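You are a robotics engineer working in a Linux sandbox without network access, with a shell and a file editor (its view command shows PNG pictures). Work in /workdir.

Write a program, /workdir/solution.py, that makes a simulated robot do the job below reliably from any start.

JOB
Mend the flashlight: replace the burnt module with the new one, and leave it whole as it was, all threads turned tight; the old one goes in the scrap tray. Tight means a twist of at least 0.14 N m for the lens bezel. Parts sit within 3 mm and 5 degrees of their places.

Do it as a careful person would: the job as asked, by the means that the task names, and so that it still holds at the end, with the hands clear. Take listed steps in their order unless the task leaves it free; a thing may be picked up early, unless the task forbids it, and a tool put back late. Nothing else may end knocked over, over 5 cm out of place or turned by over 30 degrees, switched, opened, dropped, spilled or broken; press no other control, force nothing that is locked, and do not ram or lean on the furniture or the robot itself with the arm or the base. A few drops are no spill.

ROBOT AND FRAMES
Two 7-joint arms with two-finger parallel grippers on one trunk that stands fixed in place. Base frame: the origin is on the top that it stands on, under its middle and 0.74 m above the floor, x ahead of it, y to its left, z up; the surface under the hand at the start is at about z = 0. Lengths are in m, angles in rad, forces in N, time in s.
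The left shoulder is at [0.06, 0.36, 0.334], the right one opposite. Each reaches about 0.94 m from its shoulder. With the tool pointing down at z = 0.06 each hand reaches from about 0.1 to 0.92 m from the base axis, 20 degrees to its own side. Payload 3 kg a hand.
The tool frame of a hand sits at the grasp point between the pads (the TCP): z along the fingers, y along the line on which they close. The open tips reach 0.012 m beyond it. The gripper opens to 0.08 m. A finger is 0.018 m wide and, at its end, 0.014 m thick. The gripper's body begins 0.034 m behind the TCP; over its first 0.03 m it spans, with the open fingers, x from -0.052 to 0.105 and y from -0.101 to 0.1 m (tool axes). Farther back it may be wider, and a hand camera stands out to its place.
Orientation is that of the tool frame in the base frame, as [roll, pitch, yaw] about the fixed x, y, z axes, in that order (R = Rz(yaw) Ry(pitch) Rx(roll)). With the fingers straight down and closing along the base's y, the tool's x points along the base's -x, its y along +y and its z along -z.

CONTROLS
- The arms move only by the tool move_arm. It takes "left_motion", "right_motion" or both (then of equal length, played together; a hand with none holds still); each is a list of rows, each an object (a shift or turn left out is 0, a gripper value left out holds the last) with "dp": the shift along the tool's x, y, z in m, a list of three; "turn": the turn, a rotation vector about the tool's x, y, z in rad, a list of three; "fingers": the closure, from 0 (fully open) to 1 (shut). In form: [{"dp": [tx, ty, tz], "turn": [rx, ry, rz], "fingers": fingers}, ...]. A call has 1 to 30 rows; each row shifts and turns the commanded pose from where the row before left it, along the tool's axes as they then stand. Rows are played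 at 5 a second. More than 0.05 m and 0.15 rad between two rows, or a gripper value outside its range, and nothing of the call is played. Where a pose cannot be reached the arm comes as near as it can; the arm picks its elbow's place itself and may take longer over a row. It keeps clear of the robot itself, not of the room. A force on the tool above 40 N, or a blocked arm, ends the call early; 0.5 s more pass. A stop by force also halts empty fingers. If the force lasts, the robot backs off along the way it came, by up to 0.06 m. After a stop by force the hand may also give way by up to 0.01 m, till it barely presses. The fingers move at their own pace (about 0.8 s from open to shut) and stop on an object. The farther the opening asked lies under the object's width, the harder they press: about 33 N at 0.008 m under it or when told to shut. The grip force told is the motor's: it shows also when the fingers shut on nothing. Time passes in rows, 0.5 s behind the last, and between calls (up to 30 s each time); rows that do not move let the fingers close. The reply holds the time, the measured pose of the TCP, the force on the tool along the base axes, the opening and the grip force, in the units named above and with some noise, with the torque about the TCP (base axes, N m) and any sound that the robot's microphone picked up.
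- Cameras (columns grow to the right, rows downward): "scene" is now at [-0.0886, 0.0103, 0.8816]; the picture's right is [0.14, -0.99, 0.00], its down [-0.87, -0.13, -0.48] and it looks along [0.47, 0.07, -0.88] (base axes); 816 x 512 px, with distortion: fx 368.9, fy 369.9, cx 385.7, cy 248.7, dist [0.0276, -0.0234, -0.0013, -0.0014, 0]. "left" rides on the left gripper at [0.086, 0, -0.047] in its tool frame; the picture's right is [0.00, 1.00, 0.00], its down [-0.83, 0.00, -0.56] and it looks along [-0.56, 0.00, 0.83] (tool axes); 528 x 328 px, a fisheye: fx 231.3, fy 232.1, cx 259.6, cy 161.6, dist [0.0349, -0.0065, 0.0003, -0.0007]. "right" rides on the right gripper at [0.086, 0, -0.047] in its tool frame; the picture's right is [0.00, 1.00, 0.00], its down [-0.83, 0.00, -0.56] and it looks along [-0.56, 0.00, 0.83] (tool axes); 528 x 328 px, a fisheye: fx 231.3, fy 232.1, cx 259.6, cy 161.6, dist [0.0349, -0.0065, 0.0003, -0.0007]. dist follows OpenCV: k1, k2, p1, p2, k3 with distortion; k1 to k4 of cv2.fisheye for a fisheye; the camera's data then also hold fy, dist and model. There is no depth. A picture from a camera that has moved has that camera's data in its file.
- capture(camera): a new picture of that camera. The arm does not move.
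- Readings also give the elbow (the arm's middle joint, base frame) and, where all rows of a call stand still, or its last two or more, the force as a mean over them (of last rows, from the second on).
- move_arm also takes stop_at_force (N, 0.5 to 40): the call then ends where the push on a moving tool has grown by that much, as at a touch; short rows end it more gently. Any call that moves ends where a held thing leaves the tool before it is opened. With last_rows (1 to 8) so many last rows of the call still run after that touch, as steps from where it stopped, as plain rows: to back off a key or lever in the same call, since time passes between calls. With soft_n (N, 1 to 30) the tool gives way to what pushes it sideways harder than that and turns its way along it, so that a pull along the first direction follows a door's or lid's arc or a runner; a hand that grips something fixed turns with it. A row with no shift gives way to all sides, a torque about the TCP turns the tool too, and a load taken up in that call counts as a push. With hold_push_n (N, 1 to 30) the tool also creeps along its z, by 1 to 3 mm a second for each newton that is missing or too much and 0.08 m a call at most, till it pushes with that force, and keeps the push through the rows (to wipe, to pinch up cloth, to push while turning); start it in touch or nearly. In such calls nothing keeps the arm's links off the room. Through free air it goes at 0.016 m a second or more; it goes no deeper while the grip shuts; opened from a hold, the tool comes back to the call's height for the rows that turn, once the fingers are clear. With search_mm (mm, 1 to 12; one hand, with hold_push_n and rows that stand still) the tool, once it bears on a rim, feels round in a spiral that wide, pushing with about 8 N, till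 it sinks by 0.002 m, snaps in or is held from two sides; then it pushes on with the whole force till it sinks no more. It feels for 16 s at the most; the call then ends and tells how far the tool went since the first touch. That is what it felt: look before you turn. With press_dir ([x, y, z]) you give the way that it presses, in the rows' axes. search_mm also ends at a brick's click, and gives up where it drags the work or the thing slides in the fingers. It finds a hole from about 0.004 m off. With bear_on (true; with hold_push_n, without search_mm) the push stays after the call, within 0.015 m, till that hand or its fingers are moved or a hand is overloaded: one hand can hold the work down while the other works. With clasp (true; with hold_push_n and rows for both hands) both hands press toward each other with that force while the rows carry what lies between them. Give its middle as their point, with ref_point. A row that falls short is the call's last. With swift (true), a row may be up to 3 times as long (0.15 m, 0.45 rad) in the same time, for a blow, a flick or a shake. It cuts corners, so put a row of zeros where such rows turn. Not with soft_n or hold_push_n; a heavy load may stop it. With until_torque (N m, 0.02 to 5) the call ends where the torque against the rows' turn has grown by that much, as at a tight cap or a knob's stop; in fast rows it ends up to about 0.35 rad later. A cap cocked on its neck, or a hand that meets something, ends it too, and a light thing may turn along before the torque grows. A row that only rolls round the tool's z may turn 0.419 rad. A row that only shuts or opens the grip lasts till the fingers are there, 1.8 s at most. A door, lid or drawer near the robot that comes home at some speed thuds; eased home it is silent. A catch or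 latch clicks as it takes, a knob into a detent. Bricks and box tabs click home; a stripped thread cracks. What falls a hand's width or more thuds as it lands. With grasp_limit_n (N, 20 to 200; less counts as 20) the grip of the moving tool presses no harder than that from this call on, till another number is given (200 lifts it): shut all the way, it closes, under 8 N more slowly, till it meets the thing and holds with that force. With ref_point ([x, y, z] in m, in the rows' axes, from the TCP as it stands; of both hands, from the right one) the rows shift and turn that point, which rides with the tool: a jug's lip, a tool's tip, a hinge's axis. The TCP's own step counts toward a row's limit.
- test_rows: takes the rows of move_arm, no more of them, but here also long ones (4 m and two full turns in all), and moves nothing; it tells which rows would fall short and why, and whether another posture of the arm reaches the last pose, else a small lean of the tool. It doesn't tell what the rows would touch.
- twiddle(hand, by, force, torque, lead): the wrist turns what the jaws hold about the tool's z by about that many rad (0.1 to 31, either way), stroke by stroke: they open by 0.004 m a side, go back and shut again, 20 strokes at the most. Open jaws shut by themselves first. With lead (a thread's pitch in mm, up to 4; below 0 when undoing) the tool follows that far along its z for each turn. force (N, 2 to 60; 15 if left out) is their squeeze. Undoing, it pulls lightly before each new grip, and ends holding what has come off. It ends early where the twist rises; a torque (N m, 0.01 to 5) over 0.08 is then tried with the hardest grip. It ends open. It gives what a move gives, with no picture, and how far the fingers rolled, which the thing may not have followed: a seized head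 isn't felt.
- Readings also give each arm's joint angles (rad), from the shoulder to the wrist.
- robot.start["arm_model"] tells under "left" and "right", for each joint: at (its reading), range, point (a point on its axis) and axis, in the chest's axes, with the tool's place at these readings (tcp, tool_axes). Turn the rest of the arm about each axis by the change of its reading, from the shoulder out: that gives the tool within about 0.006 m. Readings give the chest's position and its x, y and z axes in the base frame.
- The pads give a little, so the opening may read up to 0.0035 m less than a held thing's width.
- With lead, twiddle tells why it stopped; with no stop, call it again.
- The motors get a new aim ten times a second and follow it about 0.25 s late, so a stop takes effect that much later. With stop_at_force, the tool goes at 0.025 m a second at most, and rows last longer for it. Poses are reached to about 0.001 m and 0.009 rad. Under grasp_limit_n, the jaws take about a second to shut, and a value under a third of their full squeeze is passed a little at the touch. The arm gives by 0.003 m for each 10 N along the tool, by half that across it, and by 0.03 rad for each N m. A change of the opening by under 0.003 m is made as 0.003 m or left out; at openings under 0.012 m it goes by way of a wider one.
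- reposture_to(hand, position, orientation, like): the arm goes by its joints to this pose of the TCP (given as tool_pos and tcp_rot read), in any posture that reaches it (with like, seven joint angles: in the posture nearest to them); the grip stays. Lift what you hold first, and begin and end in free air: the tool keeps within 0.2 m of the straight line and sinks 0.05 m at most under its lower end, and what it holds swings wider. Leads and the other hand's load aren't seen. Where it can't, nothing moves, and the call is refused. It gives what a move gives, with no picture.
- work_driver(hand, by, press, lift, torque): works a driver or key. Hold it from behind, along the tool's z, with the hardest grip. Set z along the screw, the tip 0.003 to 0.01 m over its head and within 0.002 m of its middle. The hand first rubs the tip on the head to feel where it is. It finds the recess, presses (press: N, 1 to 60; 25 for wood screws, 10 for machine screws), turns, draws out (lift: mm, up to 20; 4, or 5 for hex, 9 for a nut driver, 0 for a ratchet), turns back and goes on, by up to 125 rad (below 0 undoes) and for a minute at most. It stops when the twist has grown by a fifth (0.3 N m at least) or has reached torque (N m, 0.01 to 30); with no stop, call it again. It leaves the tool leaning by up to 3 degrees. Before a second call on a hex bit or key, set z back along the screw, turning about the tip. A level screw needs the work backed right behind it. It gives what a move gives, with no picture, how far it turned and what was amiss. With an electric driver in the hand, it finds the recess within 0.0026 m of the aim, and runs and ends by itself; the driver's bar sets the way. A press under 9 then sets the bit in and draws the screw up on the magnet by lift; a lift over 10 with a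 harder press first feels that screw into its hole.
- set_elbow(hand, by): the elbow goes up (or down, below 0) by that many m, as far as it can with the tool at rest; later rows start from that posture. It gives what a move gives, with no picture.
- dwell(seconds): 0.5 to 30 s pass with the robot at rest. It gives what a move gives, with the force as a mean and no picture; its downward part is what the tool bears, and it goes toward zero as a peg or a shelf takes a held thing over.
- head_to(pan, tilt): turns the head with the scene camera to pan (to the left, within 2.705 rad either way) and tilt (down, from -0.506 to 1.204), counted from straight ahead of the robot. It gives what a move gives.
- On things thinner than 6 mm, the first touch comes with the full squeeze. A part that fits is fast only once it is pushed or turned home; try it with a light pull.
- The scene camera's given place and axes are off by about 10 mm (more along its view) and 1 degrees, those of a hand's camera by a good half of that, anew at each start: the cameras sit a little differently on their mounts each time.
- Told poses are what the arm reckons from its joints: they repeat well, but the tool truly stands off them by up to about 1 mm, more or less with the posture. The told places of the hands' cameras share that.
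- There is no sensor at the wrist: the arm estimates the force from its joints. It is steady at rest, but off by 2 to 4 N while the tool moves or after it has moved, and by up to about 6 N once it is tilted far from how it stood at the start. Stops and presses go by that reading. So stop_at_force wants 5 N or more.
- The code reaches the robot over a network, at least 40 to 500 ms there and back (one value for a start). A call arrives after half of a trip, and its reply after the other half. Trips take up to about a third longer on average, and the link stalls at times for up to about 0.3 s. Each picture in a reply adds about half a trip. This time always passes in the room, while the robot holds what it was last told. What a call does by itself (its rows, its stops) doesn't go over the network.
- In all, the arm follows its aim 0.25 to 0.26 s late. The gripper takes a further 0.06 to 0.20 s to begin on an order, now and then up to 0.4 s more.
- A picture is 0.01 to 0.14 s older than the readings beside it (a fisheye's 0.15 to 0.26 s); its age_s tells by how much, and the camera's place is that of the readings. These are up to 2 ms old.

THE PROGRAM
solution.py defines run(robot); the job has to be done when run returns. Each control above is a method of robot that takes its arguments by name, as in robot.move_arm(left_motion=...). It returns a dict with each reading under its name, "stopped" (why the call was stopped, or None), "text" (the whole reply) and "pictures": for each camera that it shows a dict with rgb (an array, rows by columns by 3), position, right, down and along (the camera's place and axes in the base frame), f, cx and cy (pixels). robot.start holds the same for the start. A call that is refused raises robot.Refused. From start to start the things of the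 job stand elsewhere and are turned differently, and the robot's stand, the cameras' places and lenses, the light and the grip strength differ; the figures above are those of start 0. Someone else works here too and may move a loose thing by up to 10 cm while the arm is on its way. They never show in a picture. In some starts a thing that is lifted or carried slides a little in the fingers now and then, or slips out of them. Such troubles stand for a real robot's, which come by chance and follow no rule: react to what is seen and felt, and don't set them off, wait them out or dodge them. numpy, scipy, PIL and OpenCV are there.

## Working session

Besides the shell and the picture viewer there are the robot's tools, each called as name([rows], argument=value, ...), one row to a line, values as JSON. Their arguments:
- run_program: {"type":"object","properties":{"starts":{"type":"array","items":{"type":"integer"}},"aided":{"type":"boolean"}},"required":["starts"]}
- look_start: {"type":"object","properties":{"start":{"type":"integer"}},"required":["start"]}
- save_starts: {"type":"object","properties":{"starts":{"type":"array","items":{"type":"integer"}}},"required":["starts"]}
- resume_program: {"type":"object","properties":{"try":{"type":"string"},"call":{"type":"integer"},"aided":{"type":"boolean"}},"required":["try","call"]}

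Start 0 reads:
t: 0.0
left_tool_pos: [0.5699, 0.2605, 0.4025]
left_tcp_rot: [3.141, 0.0, -3.142]
left_force: [-0.1, 0.0, 0.1]
left_moment: [0.01, -0.01, 0.0]
left_gripper_width: 0.0799
left_finger_force: 0.0
left_joint angles: [0.089, -0.127, 0.099, 2.033, 0.014, 1.236, 0.182]
left_elbow: [0.1003, 0.348, 0.6579]
right_tool_pos: [0.6238, -0.2745, 0.3436]
right_tcp_rot: [3.141, 0.002, -3.141]
right_force: [0.0, 0.0, 0.0]
right_moment: [-0.01, -0.01, -0.01]
right_gripper_width: 0.0799
right_finger_force: 0.0
right_joint angles: [0.073, 0.058, 0.08, 1.967, -0.005, 1.115, 0.155]
right_elbow: [0.16, -0.3461, 0.6451]
chest position: [0.0001, -0.0, 0.3339]
chest axes: [[1.0, -0.0002, 0.0], [0.0002, 1.0, 0.0], [0.0, 0.0, 1.0]]
head pan, tilt: [0.145, 1.073]
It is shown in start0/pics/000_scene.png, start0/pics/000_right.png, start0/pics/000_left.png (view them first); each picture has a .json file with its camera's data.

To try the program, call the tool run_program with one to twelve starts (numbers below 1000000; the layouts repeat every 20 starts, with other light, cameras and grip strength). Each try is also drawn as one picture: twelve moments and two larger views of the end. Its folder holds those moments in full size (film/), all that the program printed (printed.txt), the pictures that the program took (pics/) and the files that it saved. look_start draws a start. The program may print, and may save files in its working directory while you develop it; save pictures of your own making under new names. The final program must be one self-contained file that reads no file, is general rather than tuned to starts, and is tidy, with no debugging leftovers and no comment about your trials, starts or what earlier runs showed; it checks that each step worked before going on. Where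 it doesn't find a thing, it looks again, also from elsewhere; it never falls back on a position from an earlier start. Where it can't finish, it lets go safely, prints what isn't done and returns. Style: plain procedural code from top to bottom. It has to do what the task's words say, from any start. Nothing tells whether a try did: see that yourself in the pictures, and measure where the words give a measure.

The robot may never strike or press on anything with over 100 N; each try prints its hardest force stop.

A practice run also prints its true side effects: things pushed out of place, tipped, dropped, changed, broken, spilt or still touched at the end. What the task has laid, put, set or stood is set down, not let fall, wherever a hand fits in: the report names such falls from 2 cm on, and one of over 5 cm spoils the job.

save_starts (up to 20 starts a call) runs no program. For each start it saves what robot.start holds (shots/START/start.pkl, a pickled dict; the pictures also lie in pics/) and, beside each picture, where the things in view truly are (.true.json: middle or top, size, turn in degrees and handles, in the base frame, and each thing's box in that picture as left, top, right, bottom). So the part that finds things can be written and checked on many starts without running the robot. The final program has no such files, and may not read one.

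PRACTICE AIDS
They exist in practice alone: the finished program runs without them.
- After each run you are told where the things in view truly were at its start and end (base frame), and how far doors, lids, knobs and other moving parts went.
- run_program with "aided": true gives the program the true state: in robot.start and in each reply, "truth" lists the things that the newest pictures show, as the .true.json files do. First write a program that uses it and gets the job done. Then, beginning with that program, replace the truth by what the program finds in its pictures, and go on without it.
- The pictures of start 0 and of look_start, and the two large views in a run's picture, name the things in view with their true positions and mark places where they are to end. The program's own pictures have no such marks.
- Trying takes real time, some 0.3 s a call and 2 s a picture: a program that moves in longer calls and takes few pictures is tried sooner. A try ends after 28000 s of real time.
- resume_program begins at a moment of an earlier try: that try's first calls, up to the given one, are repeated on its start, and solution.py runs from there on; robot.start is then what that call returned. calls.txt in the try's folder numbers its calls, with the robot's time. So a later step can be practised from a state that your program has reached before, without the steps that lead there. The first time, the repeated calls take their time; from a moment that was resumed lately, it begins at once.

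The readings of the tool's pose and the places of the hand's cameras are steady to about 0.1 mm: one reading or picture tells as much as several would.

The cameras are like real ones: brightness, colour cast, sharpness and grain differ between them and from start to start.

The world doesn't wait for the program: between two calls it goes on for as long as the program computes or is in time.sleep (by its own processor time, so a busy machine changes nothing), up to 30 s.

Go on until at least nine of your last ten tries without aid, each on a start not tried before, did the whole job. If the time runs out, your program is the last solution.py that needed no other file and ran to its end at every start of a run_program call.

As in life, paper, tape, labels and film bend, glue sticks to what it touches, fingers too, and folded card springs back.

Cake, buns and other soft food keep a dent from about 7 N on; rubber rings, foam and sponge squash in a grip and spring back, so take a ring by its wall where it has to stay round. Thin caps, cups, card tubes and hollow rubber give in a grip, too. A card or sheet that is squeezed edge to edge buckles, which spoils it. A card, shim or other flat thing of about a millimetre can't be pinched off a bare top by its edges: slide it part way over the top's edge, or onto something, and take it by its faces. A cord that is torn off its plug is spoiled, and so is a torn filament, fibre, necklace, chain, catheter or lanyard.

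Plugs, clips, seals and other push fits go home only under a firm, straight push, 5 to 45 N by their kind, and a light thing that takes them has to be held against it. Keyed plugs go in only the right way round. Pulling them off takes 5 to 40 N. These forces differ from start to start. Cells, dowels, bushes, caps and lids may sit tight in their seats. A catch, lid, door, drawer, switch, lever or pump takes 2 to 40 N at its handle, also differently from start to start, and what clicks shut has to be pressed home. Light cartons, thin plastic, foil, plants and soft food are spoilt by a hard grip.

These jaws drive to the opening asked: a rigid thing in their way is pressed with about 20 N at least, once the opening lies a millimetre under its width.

```bash
cd /workdir; ls -laR . | head -50; cat start0/pics/*.json; nproc; free -g; python3 -c "import cv2, scipy, numpy; print(cv2.__version__, scipy.__version__, numpy.__version__)"
```

```text
.:
total 16
drwxr-xr-x  4 agent agent 4096 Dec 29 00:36 .
drwxr-xr-x 22 root  root  4096 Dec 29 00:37 ..
drwxr-xr-x  2 agent agent 4096 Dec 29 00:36 pics
drwxr-xr-x  3 agent agent 4096 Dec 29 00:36 start0

./pics:
total 8
drwxr-xr-x 2 agent agent 4096 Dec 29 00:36 .
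drwxr-xr-x 4 agent agent 4096 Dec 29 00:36 ..

./start0:
total 12
drwxr-xr-x 3 agent agent 4096 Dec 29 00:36 .
drwxr-xr-x 4 agent agent 4096 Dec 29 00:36 ..
drwxr-xr-x 2 agent agent 4096 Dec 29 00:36 pics

./start0/pics:
total 1096
drwxr-xr-x 2 agent agent   4096 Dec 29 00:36 .
drwxr-xr-x 3 agent agent   4096 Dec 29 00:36 ..
-rw-r--r-- 1 agent agent    273 Jan  1  1970 000_left.json
-rw-r--r-- 1 agent agent 209485 Jan  1  1970 000_left.png
-rw-r--r-- 1 agent agent    275 Jan  1  1970 000_right.json
-rw-r--r-- 1 agent agent 257408 Jan  1  1970 000_right.png
-rw-r--r-- 1 agent agent    279 Jan  1  1970 000_scene.json
-rw-r--r-- 1 agent agent 628104 Jan  1  1970 000_scene.png
{"position": [0.4844, 0.2609, 0.4504], "right": [0.0007, 1.0, -0.0011], "down": [0.8267, 0.0001, 0.5626], "along": [0.5626, -0.0014, -0.8267], "f": 231.3, "cx": 259.6, "cy": 161.6, "fy": 232.1, "dist": [0.0349, -0.0065, 0.0003, -0.0007], "model": "fisheye", "age_s": 0.179}{"position": [0.5376, -0.2744, 0.3907], "right": [0.0013, 1.0, -0.0004], "down": [0.8262, -0.0009, 0.5634], "along": [0.5634, -0.0011, -0.8262], "f": 231.3, "cx": 259.6, "cy": 161.6, "fy": 232.1, "dist": [0.0349, -0.0065, 0.0003, -0.0007], "model": "fisheye", "age_s": 0.211}{"position": [-0.0886, 0.0103, 0.8816], "right": [0.1433, -0.9897, 0.0], "down": [-0.8696, -0.1259, -0.4774], "along": [0.4725, 0.0684, -0.8787], "f": 368.9, "cx": 385.7, "cy": 248.7, "fy": 369.9, "dist": [0.0276, -0.0234, -0.0013, -0.0014, 0], "model": "radial", "age_s": 0.045}2
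               total        used        free      shared  buff/cache   available
Mem:               3           0           3           0           0           3
Swap:              0           0           0
4.12.0 1.16.1 2.3.5
```

View /workdir/start0/pics/000_scene.png

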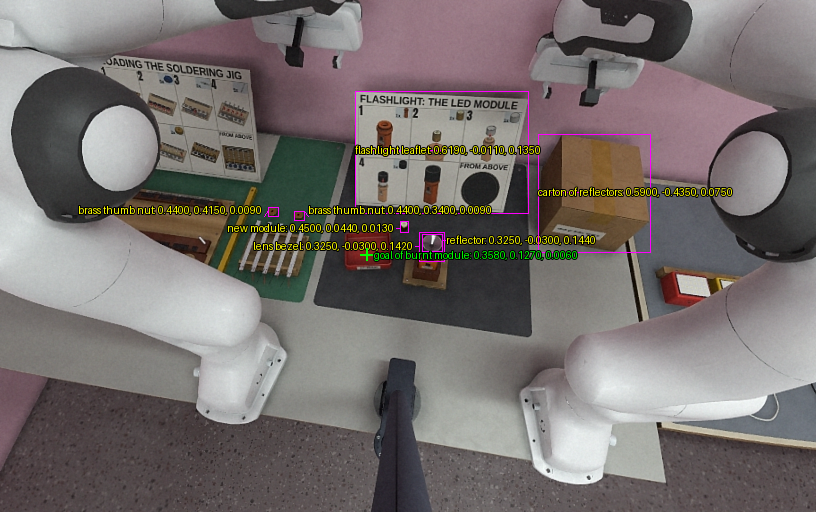

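View /workdir/start0/pics/000_right.png

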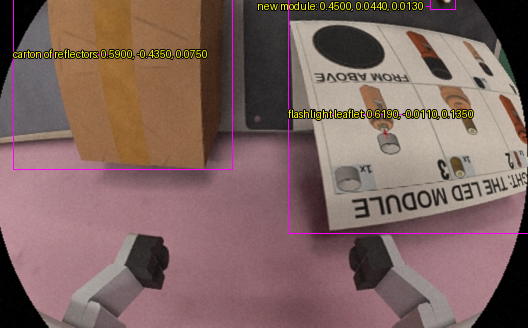

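View /workdir/start0/pics/000_left.png

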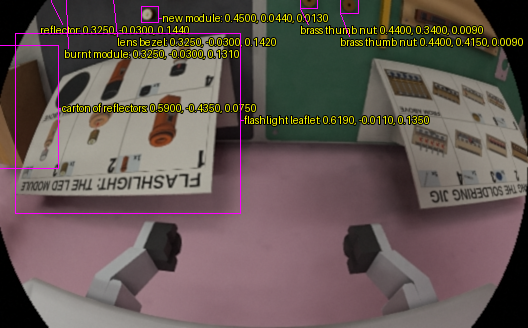

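save_starts(starts=[0,1,2,3,4,5,6,7,8,9,10,11,12,13,14,15,16,17,18,19])

```text
shots/0: start.pkl, pics/000_scene.true.json, pics/000_right.true.json, pics/000_left.true.json
shots/1: start.pkl, pics/000_scene.true.json, pics/000_right.true.json, pics/000_left.true.json
shots/2: start.pkl, pics/000_scene.true.json, pics/000_right.true.json, pics/000_left.true.json
shots/3: start.pkl, pics/000_scene.true.json, pics/000_right.true.json, pics/000_left.true.json
shots/4: start.pkl, pics/000_scene.true.json, pics/000_right.true.json, pics/000_left.true.json
shots/5: start.pkl, pics/000_scene.true.json, pics/000_right.true.json, pics/000_left.true.json
shots/6: start.pkl, pics/000_scene.true.json, pics/000_right.true.json, pics/000_left.true.json
shots/7: start.pkl, pics/000_scene.true.json, pics/000_right.true.json, pics/000_left.true.json
shots/8: start.pkl, pics/000_scene.true.json, pics/000_right.true.json, pics/000_left.true.json
shots/9: start.pkl, pics/000_scene.true.json, pics/000_right.true.json, pics/000_left.true.json
shots/10: start.pkl, pics/000_scene.true.json, pics/000_right.true.json, pics/000_left.true.json
shots/11: start.pkl, pics/000_scene.true.json, pics/000_right.true.json, pics/000_left.true.json
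shots/12: start.pkl, pics/000_scene.true.json, pics/000_right.true.json, pics/000_left.true.json
shots/13: start.pkl, pics/000_scene.true.json, pics/000_right.true.json, pics/000_left.true.json
shots/14: start.pkl, pics/000_scene.true.json, pics/000_right.true.json, pics/000_left.true.json
shots/15: start.pkl, pics/000_scene.true.json, pics/000_right.true.json, pics/000_left.true.json
shots/16: start.pkl, pics/000_scene.true.json, pics/000_right.true.json, pics/000_left.true.json
shots/17: start.pkl, pics/000_scene.true.json, pics/000_right.true.json, pics/000_left.true.json
shots/18: start.pkl, pics/000_scene.true.json, pics/000_right.true.json, pics/000_left.true.json
shots/19: start.pkl, pics/000_scene.true.json, pics/000_right.true.json, pics/000_left.true.json
```

```bash
cd /workdir; ls shots/0 shots/0/pics; python3 -c "
import json
for c in ['scene','left','right']:
    print(json.dumps(json.load(open(f'shots/0/pics/000_{c}.true.json')),indent=None))
import pickle
d=pickle.load(open('shots/0/start.pkl','rb'))
for k,v in d.items():
    if k=='pictures':
        for c,p in v.items(): print(c,{a:(b if a!='rgb' else b.shape) for a,b in p.items()})
    else: print(k,v)
"
```

```text
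shots/0:
pics
start.pkl

shots/0/pics:
000_left.json
000_left.png
000_left.true.json
000_right.json
000_right.png
000_right.true.json
000_scene.json
000_scene.png
000_scene.true.json
{"time_s": 0.0, "things": [{"name": "new module", "centre": [0.45, 0.044, 0.013], "size": [0.022, 0.022, 0.022], "yaw": 136.0, "tilt": 0, "foot_top_z": [0.002, 0.024], "box": [400, 221, 408, 232]}, {"name": "reflector", "centre": [0.325, -0.03, 0.144], "size": [0.044, 0.044, 0.028], "yaw": -90.0, "tilt": 0, "foot_top_z": [0.13, 0.158], "box": [422, 234, 442, 251]}, {"name": "lens bezel", "centre": [0.325, -0.03, 0.142], "size": [0.056, 0.056, 0.043], "yaw": -90.0, "tilt": 0, "foot_top_z": [0.12, 0.163], "box": [419, 232, 444, 261]}, {"name": "burnt module", "centre": [0.325, -0.03, 0.131], "size": [0.022, 0.022, 0.022], "yaw": -90.0, "tilt": 0, "foot_top_z": [0.12, 0.142]}, {"name": "scrap tray", "top": [0.358, 0.127, 0.006], "size": [0.114, 0.094], "yaw": -78.0}, {"name": "carton of reflectors", "centre": [0.59, -0.435, 0.075], "size": [0.2, 0.24, 0.15], "yaw": -94.0, "tilt": 0, "foot_top_z": [0.0, 0.15], "box": [538, 134, 650, 252]}, {"name": "flashlight leaflet", "centre": [0.619, -0.011, 0.135], "size": [0.42, 0.193, 0.265], "yaw": -85.0, "tilt": 0, "foot_top_z": [0.002, 0.267], "box": [355, 91, 528, 213]}, {"name": "brass thumb nut", "centre": [0.44, 0.34, 0.009], "size": [0.026, 0.026, 0.013], "yaw": -90.0, "tilt": 0, "foot_top_z": [0.002, 0.015], "box": [294, 211, 304, 220]}, {"name": "brass thumb nut", "centre": [0.44, 0.415, 0.009], "size": [0.026, 0.026, 0.013], "yaw": -90.0, "tilt": 0, "foot_top_z": [0.002, 0.015], "box": [268, 207, 278, 216]}]}
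{"time_s": 0.0, "things": [{"name": "new module", "centre": [0.45, 0.044, 0.013], "size": [0.022, 0.022, 0.022], "yaw": 136.0, "tilt": 0, "foot_top_z": [0.002, 0.024], "box": [141, 6, 158, 22]}, {"name": "reflector", "centre": [0.325, -0.03, 0.144], "size": [0.044, 0.044, 0.028], "yaw": -90.0, "tilt": 0, "foot_top_z": [0.13, 0.158], "box": [40, -71, 85, -22]}, {"name": "lens bezel", "centre": [0.325, -0.03, 0.142], "size": [0.056, 0.056, 0.043], "yaw": -90.0, "tilt": 0, "foot_top_z": [0.12, 0.163], "box": [26, -83, 113, -1]}, {"name": "burnt module", "centre": [0.325, -0.03, 0.131], "size": [0.022, 0.022, 0.022], "yaw": -90.0, "tilt": 0, "foot_top_z": [0.12, 0.142], "box": [64, -51, 73, -41]}, {"name": "scrap tray", "top": [0.358, 0.127, 0.006], "size": [0.114, 0.094], "yaw": -78.0}, {"name": "carton of reflectors", "centre": [0.59, -0.435, 0.075], "size": [0.2, 0.24, 0.15], "yaw": -94.0, "tilt": 0, "foot_top_z": [0.0, 0.15], "box": [-11, 45, 58, 168]}, {"name": "flashlight leaflet", "centre": [0.619, -0.011, 0.135], "size": [0.42, 0.193, 0.265], "yaw": -85.0, "tilt": 0, "foot_top_z": [0.002, 0.267], "box": [15, 33, 240, 213]}, {"name": "brass thumb nut", "centre": [0.44, 0.34, 0.009], "size": [0.026, 0.026, 0.013], "yaw": -90.0, "tilt": 0, "foot_top_z": [0.002, 0.015], "box": [300, -7, 317, 8]}, {"name": "brass thumb nut", "centre": [0.44, 0.415, 0.009], "size": [0.026, 0.026, 0.013], "yaw": -90.0, "tilt": 0, "foot_top_z": [0.002, 0.015], "box": [340, -3, 358, 13]}]}
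{"time_s": 0.0, "things": [{"name": "new module", "centre": [0.45, 0.044, 0.013], "size": [0.022, 0.022, 0.022], "yaw": 136.0, "tilt": 0, "foot_top_z": [0.002, 0.024], "box": [430, -15, 455, 9]}, {"name": "reflector", "centre": [0.325, -0.03, 0.144], "size": [0.044, 0.044, 0.028], "yaw": -90.0, "tilt": 0, "foot_top_z": [0.13, 0.158]}, {"name": "lens bezel", "centre": [0.325, -0.03, 0.142], "size": [0.056, 0.056, 0.043], "yaw": -90.0, "tilt": 0, "foot_top_z": [0.12, 0.163]}, {"name": "burnt module", "centre": [0.325, -0.03, 0.131], "size": [0.022, 0.022, 0.022], "yaw": -90.0, "tilt": 0, "foot_top_z": [0.12, 0.142]}, {"name": "scrap tray", "top": [0.358, 0.127, 0.006], "size": [0.114, 0.094], "yaw": -78.0}, {"name": "carton of reflectors", "centre": [0.59, -0.435, 0.075], "size": [0.2, 0.24, 0.15], "yaw": -94.0, "tilt": 0, "foot_top_z": [0.0, 0.15], "box": [13, -58, 232, 169]}, {"name": "flashlight leaflet", "centre": [0.619, -0.011, 0.135], "size": [0.42, 0.193, 0.265], "yaw": -85.0, "tilt": 0, "foot_top_z": [0.002, 0.267], "box": [288, -2, 529, 233]}, {"name": "brass thumb nut", "centre": [0.44, 0.34, 0.009], "size": [0.026, 0.026, 0.013], "yaw": -90.0, "tilt": 0, "foot_top_z": [0.002, 0.015]}, {"name": "brass thumb nut", "centre": [0.44, 0.415, 0.009], "size": [0.026, 0.026, 0.013], "yaw": -90.0, "tilt": 0, "foot_top_z": [0.002, 0.015]}]}
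stopped None
text t: 0.0
left_tool_pos: [0.5699, 0.2605, 0.4025]
left_tcp_rot: [3.141, 0.0, -3.142]
left_force: [-0.1, 0.0, 0.1]
left_moment: [0.01, -0.01, 0.0]
left_gripper_width: 0.0799
left_finger_force: 0.0
left_joint angles: [0.089, -0.127, 0.099, 2.033, 0.014, 1.236, 0.182]
left_elbow: [0.1003, 0.348, 0.6579]
right_tool_pos: [0.6238, -0.2745, 0.3436]
right_tcp_rot: [3.141, 0.002, -3.141]
right_force: [0.0, 0.0, 0.0]
right_moment: [-0.01, -0.01, -0.01]
right_gripper_width: 0.0799
right_finger_force: 0.0
right_joint angles: [0.073, 0.058, 0.08, 1.967, -0.005, 1.115, 0.155]
right_elbow: [0.16, -0.3461, 0.6451]
chest position: [0.0001, -0.0, 0.3339]
chest axes: [[1.0, -0.0002, 0.0], [0.0002, 1.0, 0.0], [0.0, 0.0, 1.0]]
head pan, tilt: [0.145, 1.073]
t 0.0
left_tool_pos [0.5699, 0.2605, 0.4025]
left_tcp_rot [3.141, 0.0, -3.142]
left_force [-0.1, 0.0, 0.1]
left_moment [0.01, -0.01, 0.0]
left_gripper_width 0.0799
left_finger_force 0.0
left_joint angles [0.089, -0.127, 0.099, 2.033, 0.014, 1.236, 0.182]
left_elbow [0.1003, 0.348, 0.6579]
right_tool_pos [0.6238, -0.2745, 0.3436]
right_tcp_rot [3.141, 0.002, -3.141]
right_force [0.0, 0.0, 0.0]
right_moment [-0.01, -0.01, -0.01]
right_gripper_width 0.0799
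right_finger_force 0.0
right_joint angles [0.073, 0.058, 0.08, 1.967, -0.005, 1.115, 0.155]
right_elbow [0.16, -0.3461, 0.6451]
chest position [0.0001, -0.0, 0.3339]
chest axes [[1.0, -0.0002, 0.0], [0.0002, 1.0, 0.0], [0.0, 0.0, 1.0]]
head pan, tilt [0.145, 1.073]
scene {'position': array([-0.0886,  0.0103,  0.8816]), 'right': array([ 0.1433, -0.9897,  0.    ]), 'down': array([-0.8696, -0.1259, -0.4774]), 'along': array([ 0.4725,  0.0684, -0.8787]), 'f': 368.9, 'cx': 385.7, 'cy': 248.7, 'fy': 369.9, 'dist': array([ 0.0276, -0.0234, -0.0013, -0.0014,  0.    ]), 'model': 'radial', 'age_s': 0.045, 'rgb': (512, 816, 3)}
right {'position': array([ 0.5376, -0.2744,  0.3907]), 'right': array([ 1.3e-03,  1.0e+00, -4.0e-04]), 'down': array([ 0.8262, -0.0009,  0.5634]), 'along': array([ 0.5634, -0.0011, -0.8262]), 'f': 231.3, 'cx': 259.6, 'cy': 161.6, 'fy': 232.1, 'dist': array([ 0.0349, -0.0065,  0.0003, -0.0007]), 'model': 'fisheye', 'age_s': 0.211, 'rgb': (328, 528, 3)}
left {'position': array([0.4844, 0.2609, 0.4504]), 'right': array([ 7.0e-04,  1.0e+00, -1.1e-03]), 'down': array([8.267e-01, 1.000e-04, 5.626e-01]), 'along': array([ 0.5626, -0.0014, -0.8267]), 'f': 231.3, 'cx': 259.6, 'cy': 161.6, 'fy': 232.1, 'dist': array([ 0.0349, -0.0065,  0.0003, -0.0007]), 'model': 'fisheye', 'age_s': 0.179, 'rgb': (328, 528, 3)}
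arm_model {'left': {'at': [0.08831, -0.12793, 0.09879, 2.03278, 0.01414, 1.23604, 0.18204], 'range': [[-2.86234, 2.86234], [-1.72788, 1.72788], [-2.86234, 2.86234], [0.10472, 3.03687], [-2.86234, 2.86234], [-0.57596, 3.12414], [-3.64774, 2.07694]], 'point': [[0.06, 0.36, 0.0], [0.06, 0.36, 0.0], [0.0198, 0.3636, 0.3135], [0.1002, 0.3483, 0.3239], [0.4834, 0.2767, 0.2757], [0.4834, 0.2767, 0.2757], [0.5699, 0.2607, 0.1687]], 'axis': [[0.0, 0.0, -1.0], [0.0882, 0.9961, 0.0], [0.1271, -0.0113, -0.9918], [0.1852, 0.9826, 0.0126], [-0.9289, 0.1709, 0.3284], [0.1806, 0.9836, -0.0008], [0.0, 0.0008, 1.0]], 'slides': [False, False, False, False, False, False, False], 'tcp': [0.5699, 0.2606, 0.0687], 'tool_axes': [[-1.0, -0.0004, 0.0], [-0.0004, 1.0, -0.0008], [0.0, -0.0008, -1.0]]}, 'right': {'at': [0.07278, 0.05847, 0.07959, 1.96681, -0.00576, 1.11544, 0.15499], 'range': [[-2.86234, 2.86234], [-1.72788, 1.72788], [-2.86234, 2.86234], [0.10472, 3.03687], [-2.86234, 2.86234], [-0.57596, 3.12414], [-3.64774, 2.07694]], 'point': [[0.06, -0.36, 0.0], [0.06, -0.36, 0.0], [0.0784, -0.3587, 0.3155], [0.1598, -0.3461, 0.3107], [0.5366, -0.2879, 0.2163], [0.5366, -0.2879, 0.2163], [0.6237, -0.2744, 0.1094]], 'axis': [[0.0, 0.0, 1.0], [-0.0727, 0.9974, 0.0], [0.0583, 0.0042, 0.9983], [-0.1517, 0.9884, 0.0046], [0.8879, 0.1383, -0.4388], [-0.1542, 0.988, -0.0006], [0.0011, -0.0004, -1.0]], 'slides': [False, False, False, False, False, False, False], 'tcp': [0.6238, -0.2744, 0.0094], 'tool_axes': [[-1.0, 0.0002, -0.0011], [0.0002, 1.0, -0.0004], [0.0011, -0.0004, -1.0]]}}
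```

```bash
cd /workdir; python3 -c "
import json,pickle
import numpy as np
for s in range(20):
    d=pickle.load(open(f'shots/{s}/start.pkl','rb'))
    print('---',s,d['left_tool_pos'],d['right_tool_pos'],d['head pan, tilt'],d['pictures']['scene']['position'], d['chest position'], d['pictures']['scene']['rgb'].shape, d['pictures']['left']['rgb'].shape)
    for t in json.load(open(f'shots/{s}/pics/000_scene.true.json'))['things']:
        if t['name'] in ('reflector','burnt module'): continue
        print('   ',t['name'],t.get('centre',t.get('top')),t['size'],t['yaw'],t.get('foot_top_z'))
"
```

```text
--- 0 [0.5699, 0.2605, 0.4025] [0.6238, -0.2745, 0.3436] [0.145, 1.073] [-0.0886  0.0103  0.8816] [0.0001, -0.0, 0.3339] (512, 816, 3) (328, 528, 3)
    new module [0.45, 0.044, 0.013] [0.022, 0.022, 0.022] 136.0 [0.002, 0.024]
    lens bezel [0.325, -0.03, 0.142] [0.056, 0.056, 0.043] -90.0 [0.12, 0.163]
    scrap tray [0.358, 0.127, 0.006] [0.114, 0.094] -78.0 None
    carton of reflectors [0.59, -0.435, 0.075] [0.2, 0.24, 0.15] -94.0 [0.0, 0.15]
    flashlight leaflet [0.619, -0.011, 0.135] [0.42, 0.193, 0.265] -85.0 [0.002, 0.267]
    brass thumb nut [0.44, 0.34, 0.009] [0.026, 0.026, 0.013] -90.0 [0.002, 0.015]
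    brass thumb nut [0.44, 0.415, 0.009] [0.026, 0.026, 0.013] -90.0 [0.002, 0.015]
--- 1 [0.6239, 0.2285, 0.3322] [0.5488, -0.2193, 0.3135] [0.18, 1.124] [-0.0932  0.0122  0.878 ] [0.0, -0.0002, 0.3342] (512, 816, 3) (328, 528, 3)
    new module [0.27, -0.115, 0.013] [0.022, 0.022, 0.022] -87.0 [0.002, 0.024]
    lens bezel [0.325, -0.03, 0.142] [0.056, 0.056, 0.043] -90.0 [0.12, 0.163]
    scrap tray [0.285, 0.129, 0.006] [0.114, 0.094] -74.0 None
    flashlight leaflet [0.544, -0.002, 0.135] [0.42, 0.193, 0.265] -88.0 [0.002, 0.267]
    carton of reflectors [0.59, -0.435, 0.075] [0.2, 0.24, 0.15] -94.0 [0.0, 0.15]
    flashlight [0.325, -0.03, 0.071] [0.056, 0.056, 0.118] -90.0 [0.012, 0.13]
    brass thumb nut [0.44, 0.34, 0.009] [0.026, 0.026, 0.013] -90.0 [0.002, 0.015]
    brass thumb nut [0.44, 0.415, 0.009] [0.026, 0.026, 0.013] -90.0 [0.002, 0.015]
    short led strip [0.31, 0.312, 0.027] [0.177, 0.022, 0.006] 180.0 [0.024, 0.03]
    short led strip [0.31, 0.343, 0.027] [0.177, 0.022, 0.006] 180.0 [0.024, 0.03]
--- 2 [0.5329, 0.2601, 0.4047] [0.5456, -0.194, 0.3116] [-0.178, 1.004] [-0.0836 -0.0136  0.8868] [0.0, -0.0, 0.3341] (512, 816, 3) (328, 528, 3)
    new module [0.235, 0.075, 0.013] [0.022, 0.022, 0.022] 137.0 [0.002, 0.024]
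    lens bezel [0.325, 0.07, 0.142] [0.056, 0.056, 0.043] -90.0 [0.12, 0.163]
    scrap tray [0.403, -0.079, 0.006] [0.114, 0.094] -113.0 None
    carton of reflectors [0.59, -0.335, 0.075] [0.2, 0.24, 0.15] -94.0 [0.0, 0.15]
    flashlight leaflet [0.624, 0.053, 0.135] [0.42, 0.193, 0.265] -87.0 [0.002, 0.267]
    scrap tray [0.403, -0.079, 0.016] [0.12, 0.1, 0.028] -113.0 [0.002, 0.03]
    flashlight [0.325, 0.07, 0.071] [0.056, 0.056, 0.118] -90.0 [0.012, 0.13]
    brass thumb nut [0.44, 0.44, 0.009] [0.026, 0.026, 0.013] -90.0 [0.002, 0.015]
--- 3 [0.5743, 0.1898, 0.3307] [0.5545, -0.2842, 0.3298] [0.229, 1.002] [-0.0843  0.0177  0.887 ] [0.0, 0.0, 0.334] (512, 816, 3) (328, 528, 3)
    new module [0.384, -0.104, 0.013] [0.022, 0.022, 0.022] -23.0 [0.002, 0.024]
    lens bezel [0.325, -0.03, 0.142] [0.056, 0.056, 0.043] -90.0 [0.12, 0.163]
    scrap tray [0.337, 0.153, 0.006] [0.114, 0.094] -80.0 None
    carton of reflectors [0.59, -0.435, 0.075] [0.2, 0.24, 0.15] -94.0 [0.0, 0.15]
    flashlight leaflet [0.553, -0.003, 0.135] [0.42, 0.193, 0.265] -81.0 [0.002, 0.267]
    brass thumb nut [0.44, 0.34, 0.009] [0.026, 0.026, 0.013] -90.0 [0.002, 0.015]
    scrap tray [0.337, 0.153, 0.016] [0.12, 0.1, 0.028] -80.0 [0.002, 0.03]
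    brass thumb nut [0.44, 0.415, 0.009] [0.026, 0.026, 0.013] -90.0 [0.002, 0.015]
    short led strip [0.309, 0.312, 0.027] [0.177, 0.022, 0.006] 180.0 [0.024, 0.03]
    flashlight [0.325, -0.03, 0.071] [0.056, 0.056, 0.118] -90.0 [0.012, 0.13]
    short led strip [0.309, 0.343, 0.027] [0.177, 0.022, 0.006] 180.0 [0.024, 0.03]
    short led strip [0.309, 0.374, 0.027] [0.177, 0.022, 0.006] 180.0 [0.024, 0.03]
--- 4 [0.5952, 0.0952, 0.352] [0.4013, -0.3698, 0.3854] [-0.283, 1.1] [-0.0928 -0.0195  0.8797] [0.0, 0.0, 0.3341] (512, 816, 3) (328, 528, 3)
    new module [0.235, -0.133, 0.013] [0.022, 0.022, 0.022] 133.0 [0.002, 0.024]
    lens bezel [0.325, -0.13, 0.142] [0.056, 0.056, 0.043] -90.0 [0.12, 0.163]
    scrap tray [0.392, 0.034, 0.006] [0.114, 0.094] -102.0 None
    flashlight leaflet [0.597, -0.146, 0.135] [0.42, 0.193, 0.265] -97.0 [0.002, 0.267]
    flashlight [0.325, -0.13, 0.071] [0.056, 0.056, 0.118] -90.0 [0.012, 0.13]
    carton of reflectors [0.59, -0.535, 0.075] [0.2, 0.24, 0.15] -94.0 [0.0, 0.15]
    brass thumb nut [0.44, 0.24, 0.009] [0.026, 0.026, 0.013] -90.0 [0.002, 0.015]
    scrap tray [0.392, 0.034, 0.016] [0.12, 0.1, 0.028] -102.0 [0.002, 0.03]
    brass thumb nut [0.44, 0.315, 0.009] [0.026, 0.026, 0.013] -90.0 [0.002, 0.015]
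    short led strip [0.31, 0.212, 0.027] [0.177, 0.022, 0.006] 180.0 [0.024, 0.03]
--- 5 [0.5113, 0.1647, 0.4152] [0.5504, -0.3084, 0.3743] [0.459, 1.033] [-0.0926  0.0333  0.8845] [-0.0003, 0.0, 0.3343] (512, 816, 3) (328, 528, 3)
    new module [0.435, -0.025, 0.013] [0.022, 0.022, 0.022] -78.0 [0.002, 0.024]
    lens bezel [0.325, -0.03, 0.142] [0.056, 0.056, 0.043] -90.0 [0.12, 0.163]
    scrap tray [0.294, 0.091, 0.006] [0.114, 0.094] -73.0 None
    carton of reflectors [0.59, -0.435, 0.075] [0.2, 0.24, 0.15] -94.0 [0.0, 0.15]
    flashlight leaflet [0.616, -0.043, 0.135] [0.42, 0.193, 0.265] -96.0 [0.002, 0.267]
    flashlight [0.325, -0.03, 0.071] [0.056, 0.056, 0.118] -90.0 [0.012, 0.13]
    brass thumb nut [0.44, 0.34, 0.009] [0.026, 0.026, 0.013] -90.0 [0.002, 0.015]
--- 6 [0.4559, 0.2595, 0.3772] [0.6439, -0.18, 0.3211] [0.363, 1.082] [-0.0933  0.0253  0.8809] [-0.0001, 0.0, 0.334] (512, 816, 3) (328, 528, 3)
    new module [0.272, -0.005, 0.013] [0.022, 0.022, 0.022] 54.0 [0.002, 0.024]
    lens bezel [0.325, 0.07, 0.142] [0.056, 0.056, 0.043] -90.0 [0.12, 0.163]
    scrap tray [0.427, 0.153, 0.006] [0.114, 0.094] -93.0 None
    carton of reflectors [0.59, -0.335, 0.075] [0.2, 0.24, 0.15] -94.0 [0.0, 0.15]
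    flashlight leaflet [0.612, 0.044, 0.135] [0.42, 0.193, 0.265] -91.0 [0.002, 0.267]
    flashlight [0.325, 0.07, 0.071] [0.056, 0.056, 0.118] -90.0 [0.012, 0.13]
    scrap tray [0.427, 0.153, 0.016] [0.12, 0.1, 0.028] -93.0 [0.002, 0.03]
    short led strip [0.309, 0.412, 0.027] [0.177, 0.022, 0.006] 180.0 [0.024, 0.03]
    brass thumb nut [0.44, 0.44, 0.009] [0.026, 0.026, 0.013] -90.0 [0.002, 0.015]
    short led strip [0.309, 0.443, 0.027] [0.177, 0.022, 0.006] 180.0 [0.024, 0.03]
    short led strip [0.309, 0.474, 0.027] [0.177, 0.022, 0.006] 180.0 [0.024, 0.03]
    brass thumb nut [0.44, 0.515, 0.009] [0.026, 0.026, 0.013] -90.0 [0.002, 0.015]
--- 7 [0.5473, 0.1873, 0.3858] [0.4846, -0.3271, 0.3797] [0.096, 1.114] [-0.0915  0.0067  0.8787] [0.0001, -0.0001, 0.334] (512, 816, 3) (328, 528, 3)
    new module [0.315, -0.191, 0.013] [0.022, 0.022, 0.022] 102.0 [0.002, 0.024]
    lens bezel [0.325, -0.03, 0.142] [0.056, 0.056, 0.043] -90.0 [0.12, 0.163]
    scrap tray [0.357, 0.094, 0.006] [0.114, 0.094] -105.0 None
    carton of reflectors [0.59, -0.435, 0.075] [0.2, 0.24, 0.15] -94.0 [0.0, 0.15]
    flashlight leaflet [0.584, -0.001, 0.135] [0.42, 0.193, 0.265] -97.0 [0.002, 0.267]
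    brass thumb nut [0.44, 0.34, 0.009] [0.026, 0.026, 0.013] -90.0 [0.002, 0.015]
    scrap tray [0.357, 0.094, 0.016] [0.12, 0.1, 0.028] -105.0 [0.002, 0.03]
    flashlight [0.325, -0.03, 0.071] [0.056, 0.056, 0.118] -90.0 [0.012, 0.13]
    short led strip [0.309, 0.312, 0.027] [0.177, 0.022, 0.006] 180.0 [0.024, 0.03]
--- 8 [0.6019, 0.263, 0.3103] [0.5997, -0.2827, 0.3975] [0.469, 1.087] [-0.0967  0.0321  0.8806] [-0.0001, 0.0, 0.3341] (512, 816, 3) (328, 528, 3)
    new module [0.326, -0.158, 0.013] [0.022, 0.022, 0.022] 73.0 [0.002, 0.024]
    lens bezel [0.325, -0.03, 0.142] [0.056, 0.056, 0.043] -90.0 [0.12, 0.163]
    scrap tray [0.321, 0.148, 0.006] [0.114, 0.094] -89.0 None
    brass thumb nut [0.44, 0.34, 0.009] [0.026, 0.026, 0.013] -90.0 [0.002, 0.015]
    carton of reflectors [0.59, -0.435, 0.075] [0.2, 0.24, 0.15] -94.0 [0.0, 0.15]
    brass thumb nut [0.44, 0.415, 0.009] [0.026, 0.026, 0.013] -90.0 [0.002, 0.015]
    flashlight leaflet [0.565, -0.046, 0.135] [0.42, 0.193, 0.265] -91.0 [0.002, 0.267]
    short led strip [0.309, 0.312, 0.027] [0.177, 0.022, 0.006] 180.0 [0.024, 0.03]
    short led strip [0.309, 0.343, 0.027] [0.177, 0.022, 0.006] 180.0 [0.024, 0.03]
    short led strip [0.309, 0.374, 0.027] [0.177, 0.022, 0.006] 180.0 [0.024, 0.03]
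    short led strip [0.309, 0.405, 0.027] [0.177, 0.022, 0.006] 180.0 [0.024, 0.03]
    scrap tray [0.321, 0.148, 0.016] [0.12, 0.1, 0.028] -89.0 [0.002, 0.03]
    short led strip [0.309, 0.436, 0.027] [0.177, 0.022, 0.006] 180.0 [0.024, 0.03]
    pressure bar [0.365, 0.492, 0.009] [0.294, 0.014, 0.014] 0.0 [0.002, 0.016]
--- 9 [0.5726, 0.2515, 0.3417] [0.6439, -0.2717, 0.3282] [0.087, 1.1] [-0.0902  0.0061  0.8798] [-0.0001, -0.0, 0.3341] (512, 816, 3) (328, 528, 3)
    new module [0.282, -0.056, 0.013] [0.022, 0.022, 0.022] 17.0 [0.002, 0.024]
    lens bezel [0.325, 0.02, 0.142] [0.056, 0.056, 0.043] -90.0 [0.12, 0.163]
    scrap tray [0.374, 0.172, 0.006] [0.114, 0.094] -96.0 None
    carton of reflectors [0.59, -0.385, 0.075] [0.2, 0.24, 0.15] -94.0 [0.0, 0.15]
    flashlight leaflet [0.576, 0.006, 0.135] [0.42, 0.193, 0.265] -93.0 [0.002, 0.267]
    brass thumb nut [0.44, 0.39, 0.009] [0.026, 0.026, 0.013] -90.0 [0.002, 0.015]
    scrap tray [0.374, 0.172, 0.016] [0.12, 0.1, 0.028] -96.0 [0.002, 0.03]
    brass thumb nut [0.44, 0.465, 0.009] [0.026, 0.026, 0.013] -90.0 [0.002, 0.015]
    short led strip [0.31, 0.362, 0.027] [0.177, 0.022, 0.006] 180.0 [0.024, 0.03]
    short led strip [0.31, 0.393, 0.027] [0.177, 0.022, 0.006] 180.0 [0.024, 0.03]
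    flashlight [0.325, 0.02, 0.071] [0.056, 0.056, 0.118] -90.0 [0.012, 0.13]
    short led strip [0.31, 0.424, 0.027] [0.177, 0.022, 0.006] 180.0 [0.024, 0.03]
--- 10 [0.4158, 0.3317, 0.3824] [0.4843, -0.0288, 0.4055] [0.272, 1.033] [-0.0875  0.0203  0.8845] [-0.0, -0.0, 0.3339] (512, 816, 3) (328, 528, 3)
    new module [0.35, 0.004, 0.013] [0.022, 0.022, 0.022] 168.0 [0.002, 0.024]
    lens bezel [0.275, 0.07, 0.142] [0.056, 0.056, 0.043] -90.0 [0.12, 0.163]
    scrap tray [0.261, 0.216, 0.006] [0.114, 0.094] -76.0 None
    flashlight leaflet [0.542, 0.062, 0.135] [0.42, 0.193, 0.265] -79.0 [0.002, 0.267]
    brass thumb nut [0.39, 0.44, 0.009] [0.026, 0.026, 0.013] -90.0 [0.002, 0.015]
    short led strip [0.26, 0.412, 0.027] [0.177, 0.022, 0.006] 180.0 [0.024, 0.03]
    short led strip [0.26, 0.443, 0.027] [0.177, 0.022, 0.006] 180.0 [0.024, 0.03]
    flashlight [0.275, 0.07, 0.071] [0.056, 0.056, 0.118] -90.0 [0.012, 0.13]
    short led strip [0.26, 0.474, 0.027] [0.177, 0.022, 0.006] 180.0 [0.024, 0.03]
    brass thumb nut [0.39, 0.515, 0.009] [0.026, 0.026, 0.013] -90.0 [0.002, 0.015]
    scrap tray [0.261, 0.216, 0.016] [0.12, 0.1, 0.028] -76.0 [0.002, 0.03]
    short led strip [0.26, 0.505, 0.027] [0.177, 0.022, 0.006] 180.0 [0.024, 0.03]
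    short led strip [0.26, 0.536, 0.027] [0.177, 0.022, 0.006] 180.0 [0.024, 0.03]
--- 11 [0.5142, 0.2904, 0.364] [0.5493, -0.0713, 0.3606] [0.106, 1.143] [-0.0941  0.0071  0.8767] [-0.0, -0.0001, 0.334] (512, 816, 3) (328, 528, 3)
    new module [0.215, 0.044, 0.013] [0.022, 0.022, 0.022] -135.0 [0.002, 0.024]
    lens bezel [0.275, 0.02, 0.142] [0.056, 0.056, 0.043] -90.0 [0.12, 0.163]
    scrap tray [0.242, 0.193, 0.006] [0.114, 0.094] -85.0 None
    flashlight leaflet [0.509, 0.004, 0.135] [0.42, 0.193, 0.265] -86.0 [0.002, 0.267]
    brass thumb nut [0.39, 0.39, 0.009] [0.026, 0.026, 0.013] -90.0 [0.002, 0.015]
    flashlight [0.275, 0.02, 0.071] [0.056, 0.056, 0.118] -90.0 [0.012, 0.13]
    brass thumb nut [0.39, 0.465, 0.009] [0.026, 0.026, 0.013] -90.0 [0.002, 0.015]
    short led strip [0.259, 0.362, 0.027] [0.177, 0.022, 0.006] 180.0 [0.024, 0.03]
    carton of reflectors [0.54, -0.385, 0.075] [0.2, 0.24, 0.15] -94.0 [0.0, 0.15]
    short led strip [0.259, 0.393, 0.027] [0.177, 0.022, 0.006] 180.0 [0.024, 0.03]
    short led strip [0.259, 0.424, 0.027] [0.177, 0.022, 0.006] 180.0 [0.024, 0.03]
    short led strip [0.259, 0.455, 0.027] [0.177, 0.022, 0.006] 180.0 [0.024, 0.03]
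--- 12 [0.5337, 0.3234, 0.3516] [0.5249, -0.1357, 0.3853] [0.089, 1.138] [-0.0935  0.0059  0.8771] [0.0002, 0.0001, 0.334] (512, 816, 3) (328, 528, 3)
    new module [0.423, 0.044, 0.013] [0.022, 0.022, 0.022] -170.0 [0.002, 0.024]
    lens bezel [0.325, 0.07, 0.142] [0.056, 0.056, 0.043] -90.0 [0.12, 0.163]
    scrap tray [0.236, -0.031, 0.006] [0.114, 0.094] 175.0 None
    flashlight leaflet [0.57, 0.037, 0.135] [0.42, 0.193, 0.265] -91.0 [0.002, 0.267]
    brass thumb nut [0.44, 0.44, 0.009] [0.026, 0.026, 0.013] -90.0 [0.002, 0.015]
    carton of reflectors [0.59, -0.335, 0.075] [0.2, 0.24, 0.15] -94.0 [0.0, 0.15]
    short led strip [0.309, 0.412, 0.027] [0.177, 0.022, 0.006] 180.0 [0.024, 0.03]
    brass thumb nut [0.44, 0.515, 0.009] [0.026, 0.026, 0.013] -90.0 [0.002, 0.015]
    short led strip [0.309, 0.443, 0.027] [0.177, 0.022, 0.006] 180.0 [0.024, 0.03]
    short led strip [0.309, 0.474, 0.027] [0.177, 0.022, 0.006] 180.0 [0.024, 0.03]
    flashlight [0.325, 0.07, 0.071] [0.056, 0.056, 0.118] -90.0 [0.012, 0.13]
    short led strip [0.309, 0.505, 0.027] [0.177, 0.022, 0.006] 180.0 [0.024, 0.03]
    short led strip [0.309, 0.536, 0.027] [0.177, 0.022, 0.006] 180.0 [0.024, 0.03]
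--- 13 [0.5775, 0.3011, 0.3318] [0.6173, -0.2872, 0.3583] [-0.136, 1.154] [-0.0951 -0.0089  0.8761] [-0.0001, -0.0, 0.334] (512, 816, 3) (328, 528, 3)
    new module [0.25, -0.028, 0.013] [0.022, 0.022, 0.022] 96.0 [0.002, 0.024]
    lens bezel [0.325, -0.03, 0.142] [0.056, 0.056, 0.043] -90.0 [0.12, 0.163]
    scrap tray [0.294, 0.122, 0.006] [0.114, 0.094] -107.0 None
    carton of reflectors [0.59, -0.435, 0.075] [0.2, 0.24, 0.15] -94.0 [0.0, 0.15]
    brass thumb nut [0.44, 0.34, 0.009] [0.026, 0.026, 0.013] -90.0 [0.002, 0.015]
    brass thumb nut [0.44, 0.415, 0.009] [0.026, 0.026, 0.013] -90.0 [0.002, 0.015]
    flashlight leaflet [0.588, -0.017, 0.135] [0.42, 0.193, 0.265] -93.0 [0.002, 0.267]
    short led strip [0.309, 0.312, 0.027] [0.177, 0.022, 0.006] 180.0 [0.024, 0.03]
    short led strip [0.309, 0.343, 0.027] [0.177, 0.022, 0.006] 180.0 [0.024, 0.03]
    short led strip [0.309, 0.374, 0.027] [0.177, 0.022, 0.006] 180.0 [0.024, 0.03]
    short led strip [0.309, 0.405, 0.027] [0.177, 0.022, 0.006] 180.0 [0.024, 0.03]
    short led strip [0.309, 0.436, 0.027] [0.177, 0.022, 0.006] 180.0 [0.024, 0.03]
    pressure bar [0.365, 0.492, 0.009] [0.294, 0.014, 0.014] 0.0 [0.002, 0.016]
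--- 14 [0.5967, 0.273, 0.411] [0.5468, -0.2335, 0.3808] [-0.024, 1.155] [-0.0948 -0.0016  0.8759] [0.0001, -0.0, 0.334] (512, 816, 3) (328, 528, 3)
    new module [0.181, -0.148, 0.013] [0.022, 0.022, 0.022] -21.0 [0.002, 0.024]
    lens bezel [0.275, 0.02, 0.142] [0.056, 0.056, 0.043] -90.0 [0.12, 0.163]
    scrap tray [0.262, 0.174, 0.006] [0.114, 0.094] -96.0 None
    carton of reflectors [0.54, -0.385, 0.075] [0.2, 0.24, 0.15] -94.0 [0.0, 0.15]
    flashlight leaflet [0.474, -0.003, 0.135] [0.42, 0.193, 0.265] -84.0 [0.002, 0.267]
--- 15 [0.4784, 0.2063, 0.3675] [0.5938, -0.3265, 0.3639] [0.164, 1.114] [-0.0921  0.0113  0.8787] [0.0001, -0.0001, 0.334] (512, 816, 3) (328, 528, 3)
    new module [0.266, -0.047, 0.013] [0.022, 0.022, 0.022] 137.0 [0.002, 0.024]
    lens bezel [0.325, -0.03, 0.142] [0.056, 0.056, 0.043] -90.0 [0.12, 0.163]
    scrap tray [0.299, 0.125, 0.006] [0.114, 0.094] -91.0 None
    carton of reflectors [0.59, -0.435, 0.075] [0.2, 0.24, 0.15] -94.0 [0.0, 0.15]
    flashlight leaflet [0.547, -0.018, 0.135] [0.42, 0.193, 0.265] -101.0 [0.002, 0.267]
    brass thumb nut [0.44, 0.34, 0.009] [0.026, 0.026, 0.013] -90.0 [0.002, 0.015]
    short led strip [0.309, 0.312, 0.027] [0.177, 0.022, 0.006] 180.0 [0.024, 0.03]
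    short led strip [0.309, 0.343, 0.027] [0.177, 0.022, 0.006] 180.0 [0.024, 0.03]
    flashlight [0.325, -0.03, 0.071] [0.056, 0.056, 0.118] -90.0 [0.012, 0.13]
    scrap tray [0.299, 0.125, 0.016] [0.12, 0.1, 0.028] -91.0 [0.002, 0.03]
    short led strip [0.309, 0.374, 0.027] [0.177, 0.022, 0.006] 180.0 [0.024, 0.03]
    brass thumb nut [0.44, 0.415, 0.009] [0.026, 0.026, 0.013] -90.0 [0.002, 0.015]
    short led strip [0.309, 0.405, 0.027] [0.177, 0.022, 0.006] 180.0 [0.024, 0.03]
    short led strip [0.309, 0.436, 0.027] [0.177, 0.022, 0.006] 180.0 [0.024, 0.03]
--- 16 [0.6064, 0.2467, 0.321] [0.4551, -0.2693, 0.3962] [-0.347, 1.169] [-0.0999 -0.0219  0.875 ] [-0.0, 0.0, 0.3341] (512, 816, 3) (328, 528, 3)
    new module [0.237, 0.098, 0.013] [0.022, 0.022, 0.022] -104.0 [0.002, 0.024]
    lens bezel [0.325, -0.03, 0.142] [0.056, 0.056, 0.043] -90.0 [0.12, 0.163]
    scrap tray [0.335, -0.156, 0.006] [0.114, 0.094] 101.0 None
    brass thumb nut [0.44, 0.34, 0.009] [0.026, 0.026, 0.013] -90.0 [0.002, 0.015]
    flashlight leaflet [0.525, -0.039, 0.135] [0.42, 0.193, 0.265] -86.0 [0.002, 0.267]
    carton of reflectors [0.59, -0.435, 0.075] [0.2, 0.24, 0.15] -94.0 [0.0, 0.15]
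    brass thumb nut [0.44, 0.415, 0.009] [0.026, 0.026, 0.013] -90.0 [0.002, 0.015]
    short led strip [0.31, 0.312, 0.027] [0.177, 0.022, 0.006] 180.0 [0.024, 0.03]
    scrap tray [0.335, -0.156, 0.016] [0.12, 0.1, 0.028] 101.0 [0.002, 0.03]
    flashlight [0.325, -0.03, 0.071] [0.056, 0.056, 0.118] -90.0 [0.012, 0.13]
    short led strip [0.31, 0.343, 0.027] [0.177, 0.022, 0.006] 180.0 [0.024, 0.03]
    short led strip [0.31, 0.374, 0.027] [0.177, 0.022, 0.006] 180.0 [0.024, 0.03]
    short led strip [0.31, 0.405, 0.027] [0.177, 0.022, 0.006] 180.0 [0.024, 0.03]
--- 17 [0.5413, 0.3669, 0.3915] [0.4779, -0.0847, 0.3619] [0.394, 1.1] [-0.0954  0.0269  0.8797] [-0.0001, 0.0001, 0.334] (512, 816, 3) (328, 528, 3)
    new module [0.261, -0.124, 0.013] [0.022, 0.022, 0.022] -128.0 [0.002, 0.024]
    lens bezel [0.275, 0.07, 0.142] [0.056, 0.056, 0.043] -90.0 [0.12, 0.163]
    scrap tray [0.246, 0.232, 0.006] [0.114, 0.094] -66.0 None
    flashlight leaflet [0.468, 0.107, 0.135] [0.42, 0.193, 0.265] -87.0 [0.002, 0.267]
    flashlight [0.275, 0.07, 0.071] [0.056, 0.056, 0.118] -90.0 [0.012, 0.13]
    carton of reflectors [0.54, -0.335, 0.075] [0.2, 0.24, 0.15] -94.0 [0.0, 0.15]
    brass thumb nut [0.39, 0.44, 0.009] [0.026, 0.026, 0.013] -90.0 [0.002, 0.015]
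    brass thumb nut [0.39, 0.515, 0.009] [0.026, 0.026, 0.013] -90.0 [0.002, 0.015]
--- 18 [0.5269, 0.201, 0.4081] [0.5034, -0.3035, 0.368] [-0.209, 1.161] [-0.0966 -0.0134  0.8755] [0.0001, -0.0, 0.334] (512, 816, 3) (328, 528, 3)
    new module [0.326, -0.184, 0.013] [0.022, 0.022, 0.022] -154.0 [0.002, 0.024]
    lens bezel [0.325, -0.03, 0.142] [0.056, 0.056, 0.043] -90.0 [0.12, 0.163]
    scrap tray [0.284, 0.131, 0.006] [0.114, 0.094] -80.0 None
    carton of reflectors [0.59, -0.435, 0.075] [0.2, 0.24, 0.15] -94.0 [0.0, 0.15]
    flashlight leaflet [0.574, -0.004, 0.135] [0.42, 0.193, 0.265] -102.0 [0.002, 0.267]
    brass thumb nut [0.44, 0.34, 0.009] [0.026, 0.026, 0.013] -90.0 [0.002, 0.015]
    flashlight [0.325, -0.03, 0.071] [0.056, 0.056, 0.118] -90.0 [0.012, 0.13]
    short led strip [0.309, 0.312, 0.027] [0.177, 0.022, 0.006] 180.0 [0.024, 0.03]
--- 19 [0.6316, 0.2925, 0.3916] [0.4539, -0.2612, 0.3886] [0.086, 1.114] [-0.0914  0.0059  0.8787] [0.0001, -0.0, 0.334] (512, 816, 3) (328, 528, 3)
    new module [0.248, -0.083, 0.013] [0.022, 0.022, 0.022] -121.0 [0.002, 0.024]
    lens bezel [0.325, -0.03, 0.142] [0.056, 0.056, 0.043] -90.0 [0.12, 0.163]
    scrap tray [0.35, 0.119, 0.006] [0.114, 0.094] -78.0 None
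    carton of reflectors [0.59, -0.435, 0.075] [0.2, 0.24, 0.15] -94.0 [0.0, 0.15]
    flashlight leaflet [0.558, -0.015, 0.135] [0.42, 0.193, 0.265] -98.0 [0.002, 0.267]
    flashlight [0.325, -0.03, 0.071] [0.056, 0.056, 0.118] -90.0 [0.012, 0.13]
    brass thumb nut [0.44, 0.34, 0.009] [0.026, 0.026, 0.013] -90.0 [0.002, 0.015]
    brass thumb nut [0.44, 0.415, 0.009] [0.026, 0.026, 0.013] -90.0 [0.002, 0.015]
```

```bash
cd /workdir; mkdir -p my; python3 -c "
import cv2,numpy as np
for k in range(0,20,4):
    ims=[cv2.imread(f'shots/{s}/pics/000_scene.png') for s in range(k,k+4)]
    for s,i in zip(range(k,k+4),ims): cv2.putText(i,str(s),(10,30),0,1,(0,255,255),2)
    cv2.imwrite(f'my/sheet{k}.png',np.vstack([np.hstack(ims[:2]),np.hstack(ims[2:])]))
"
```

```text
(no output)
```

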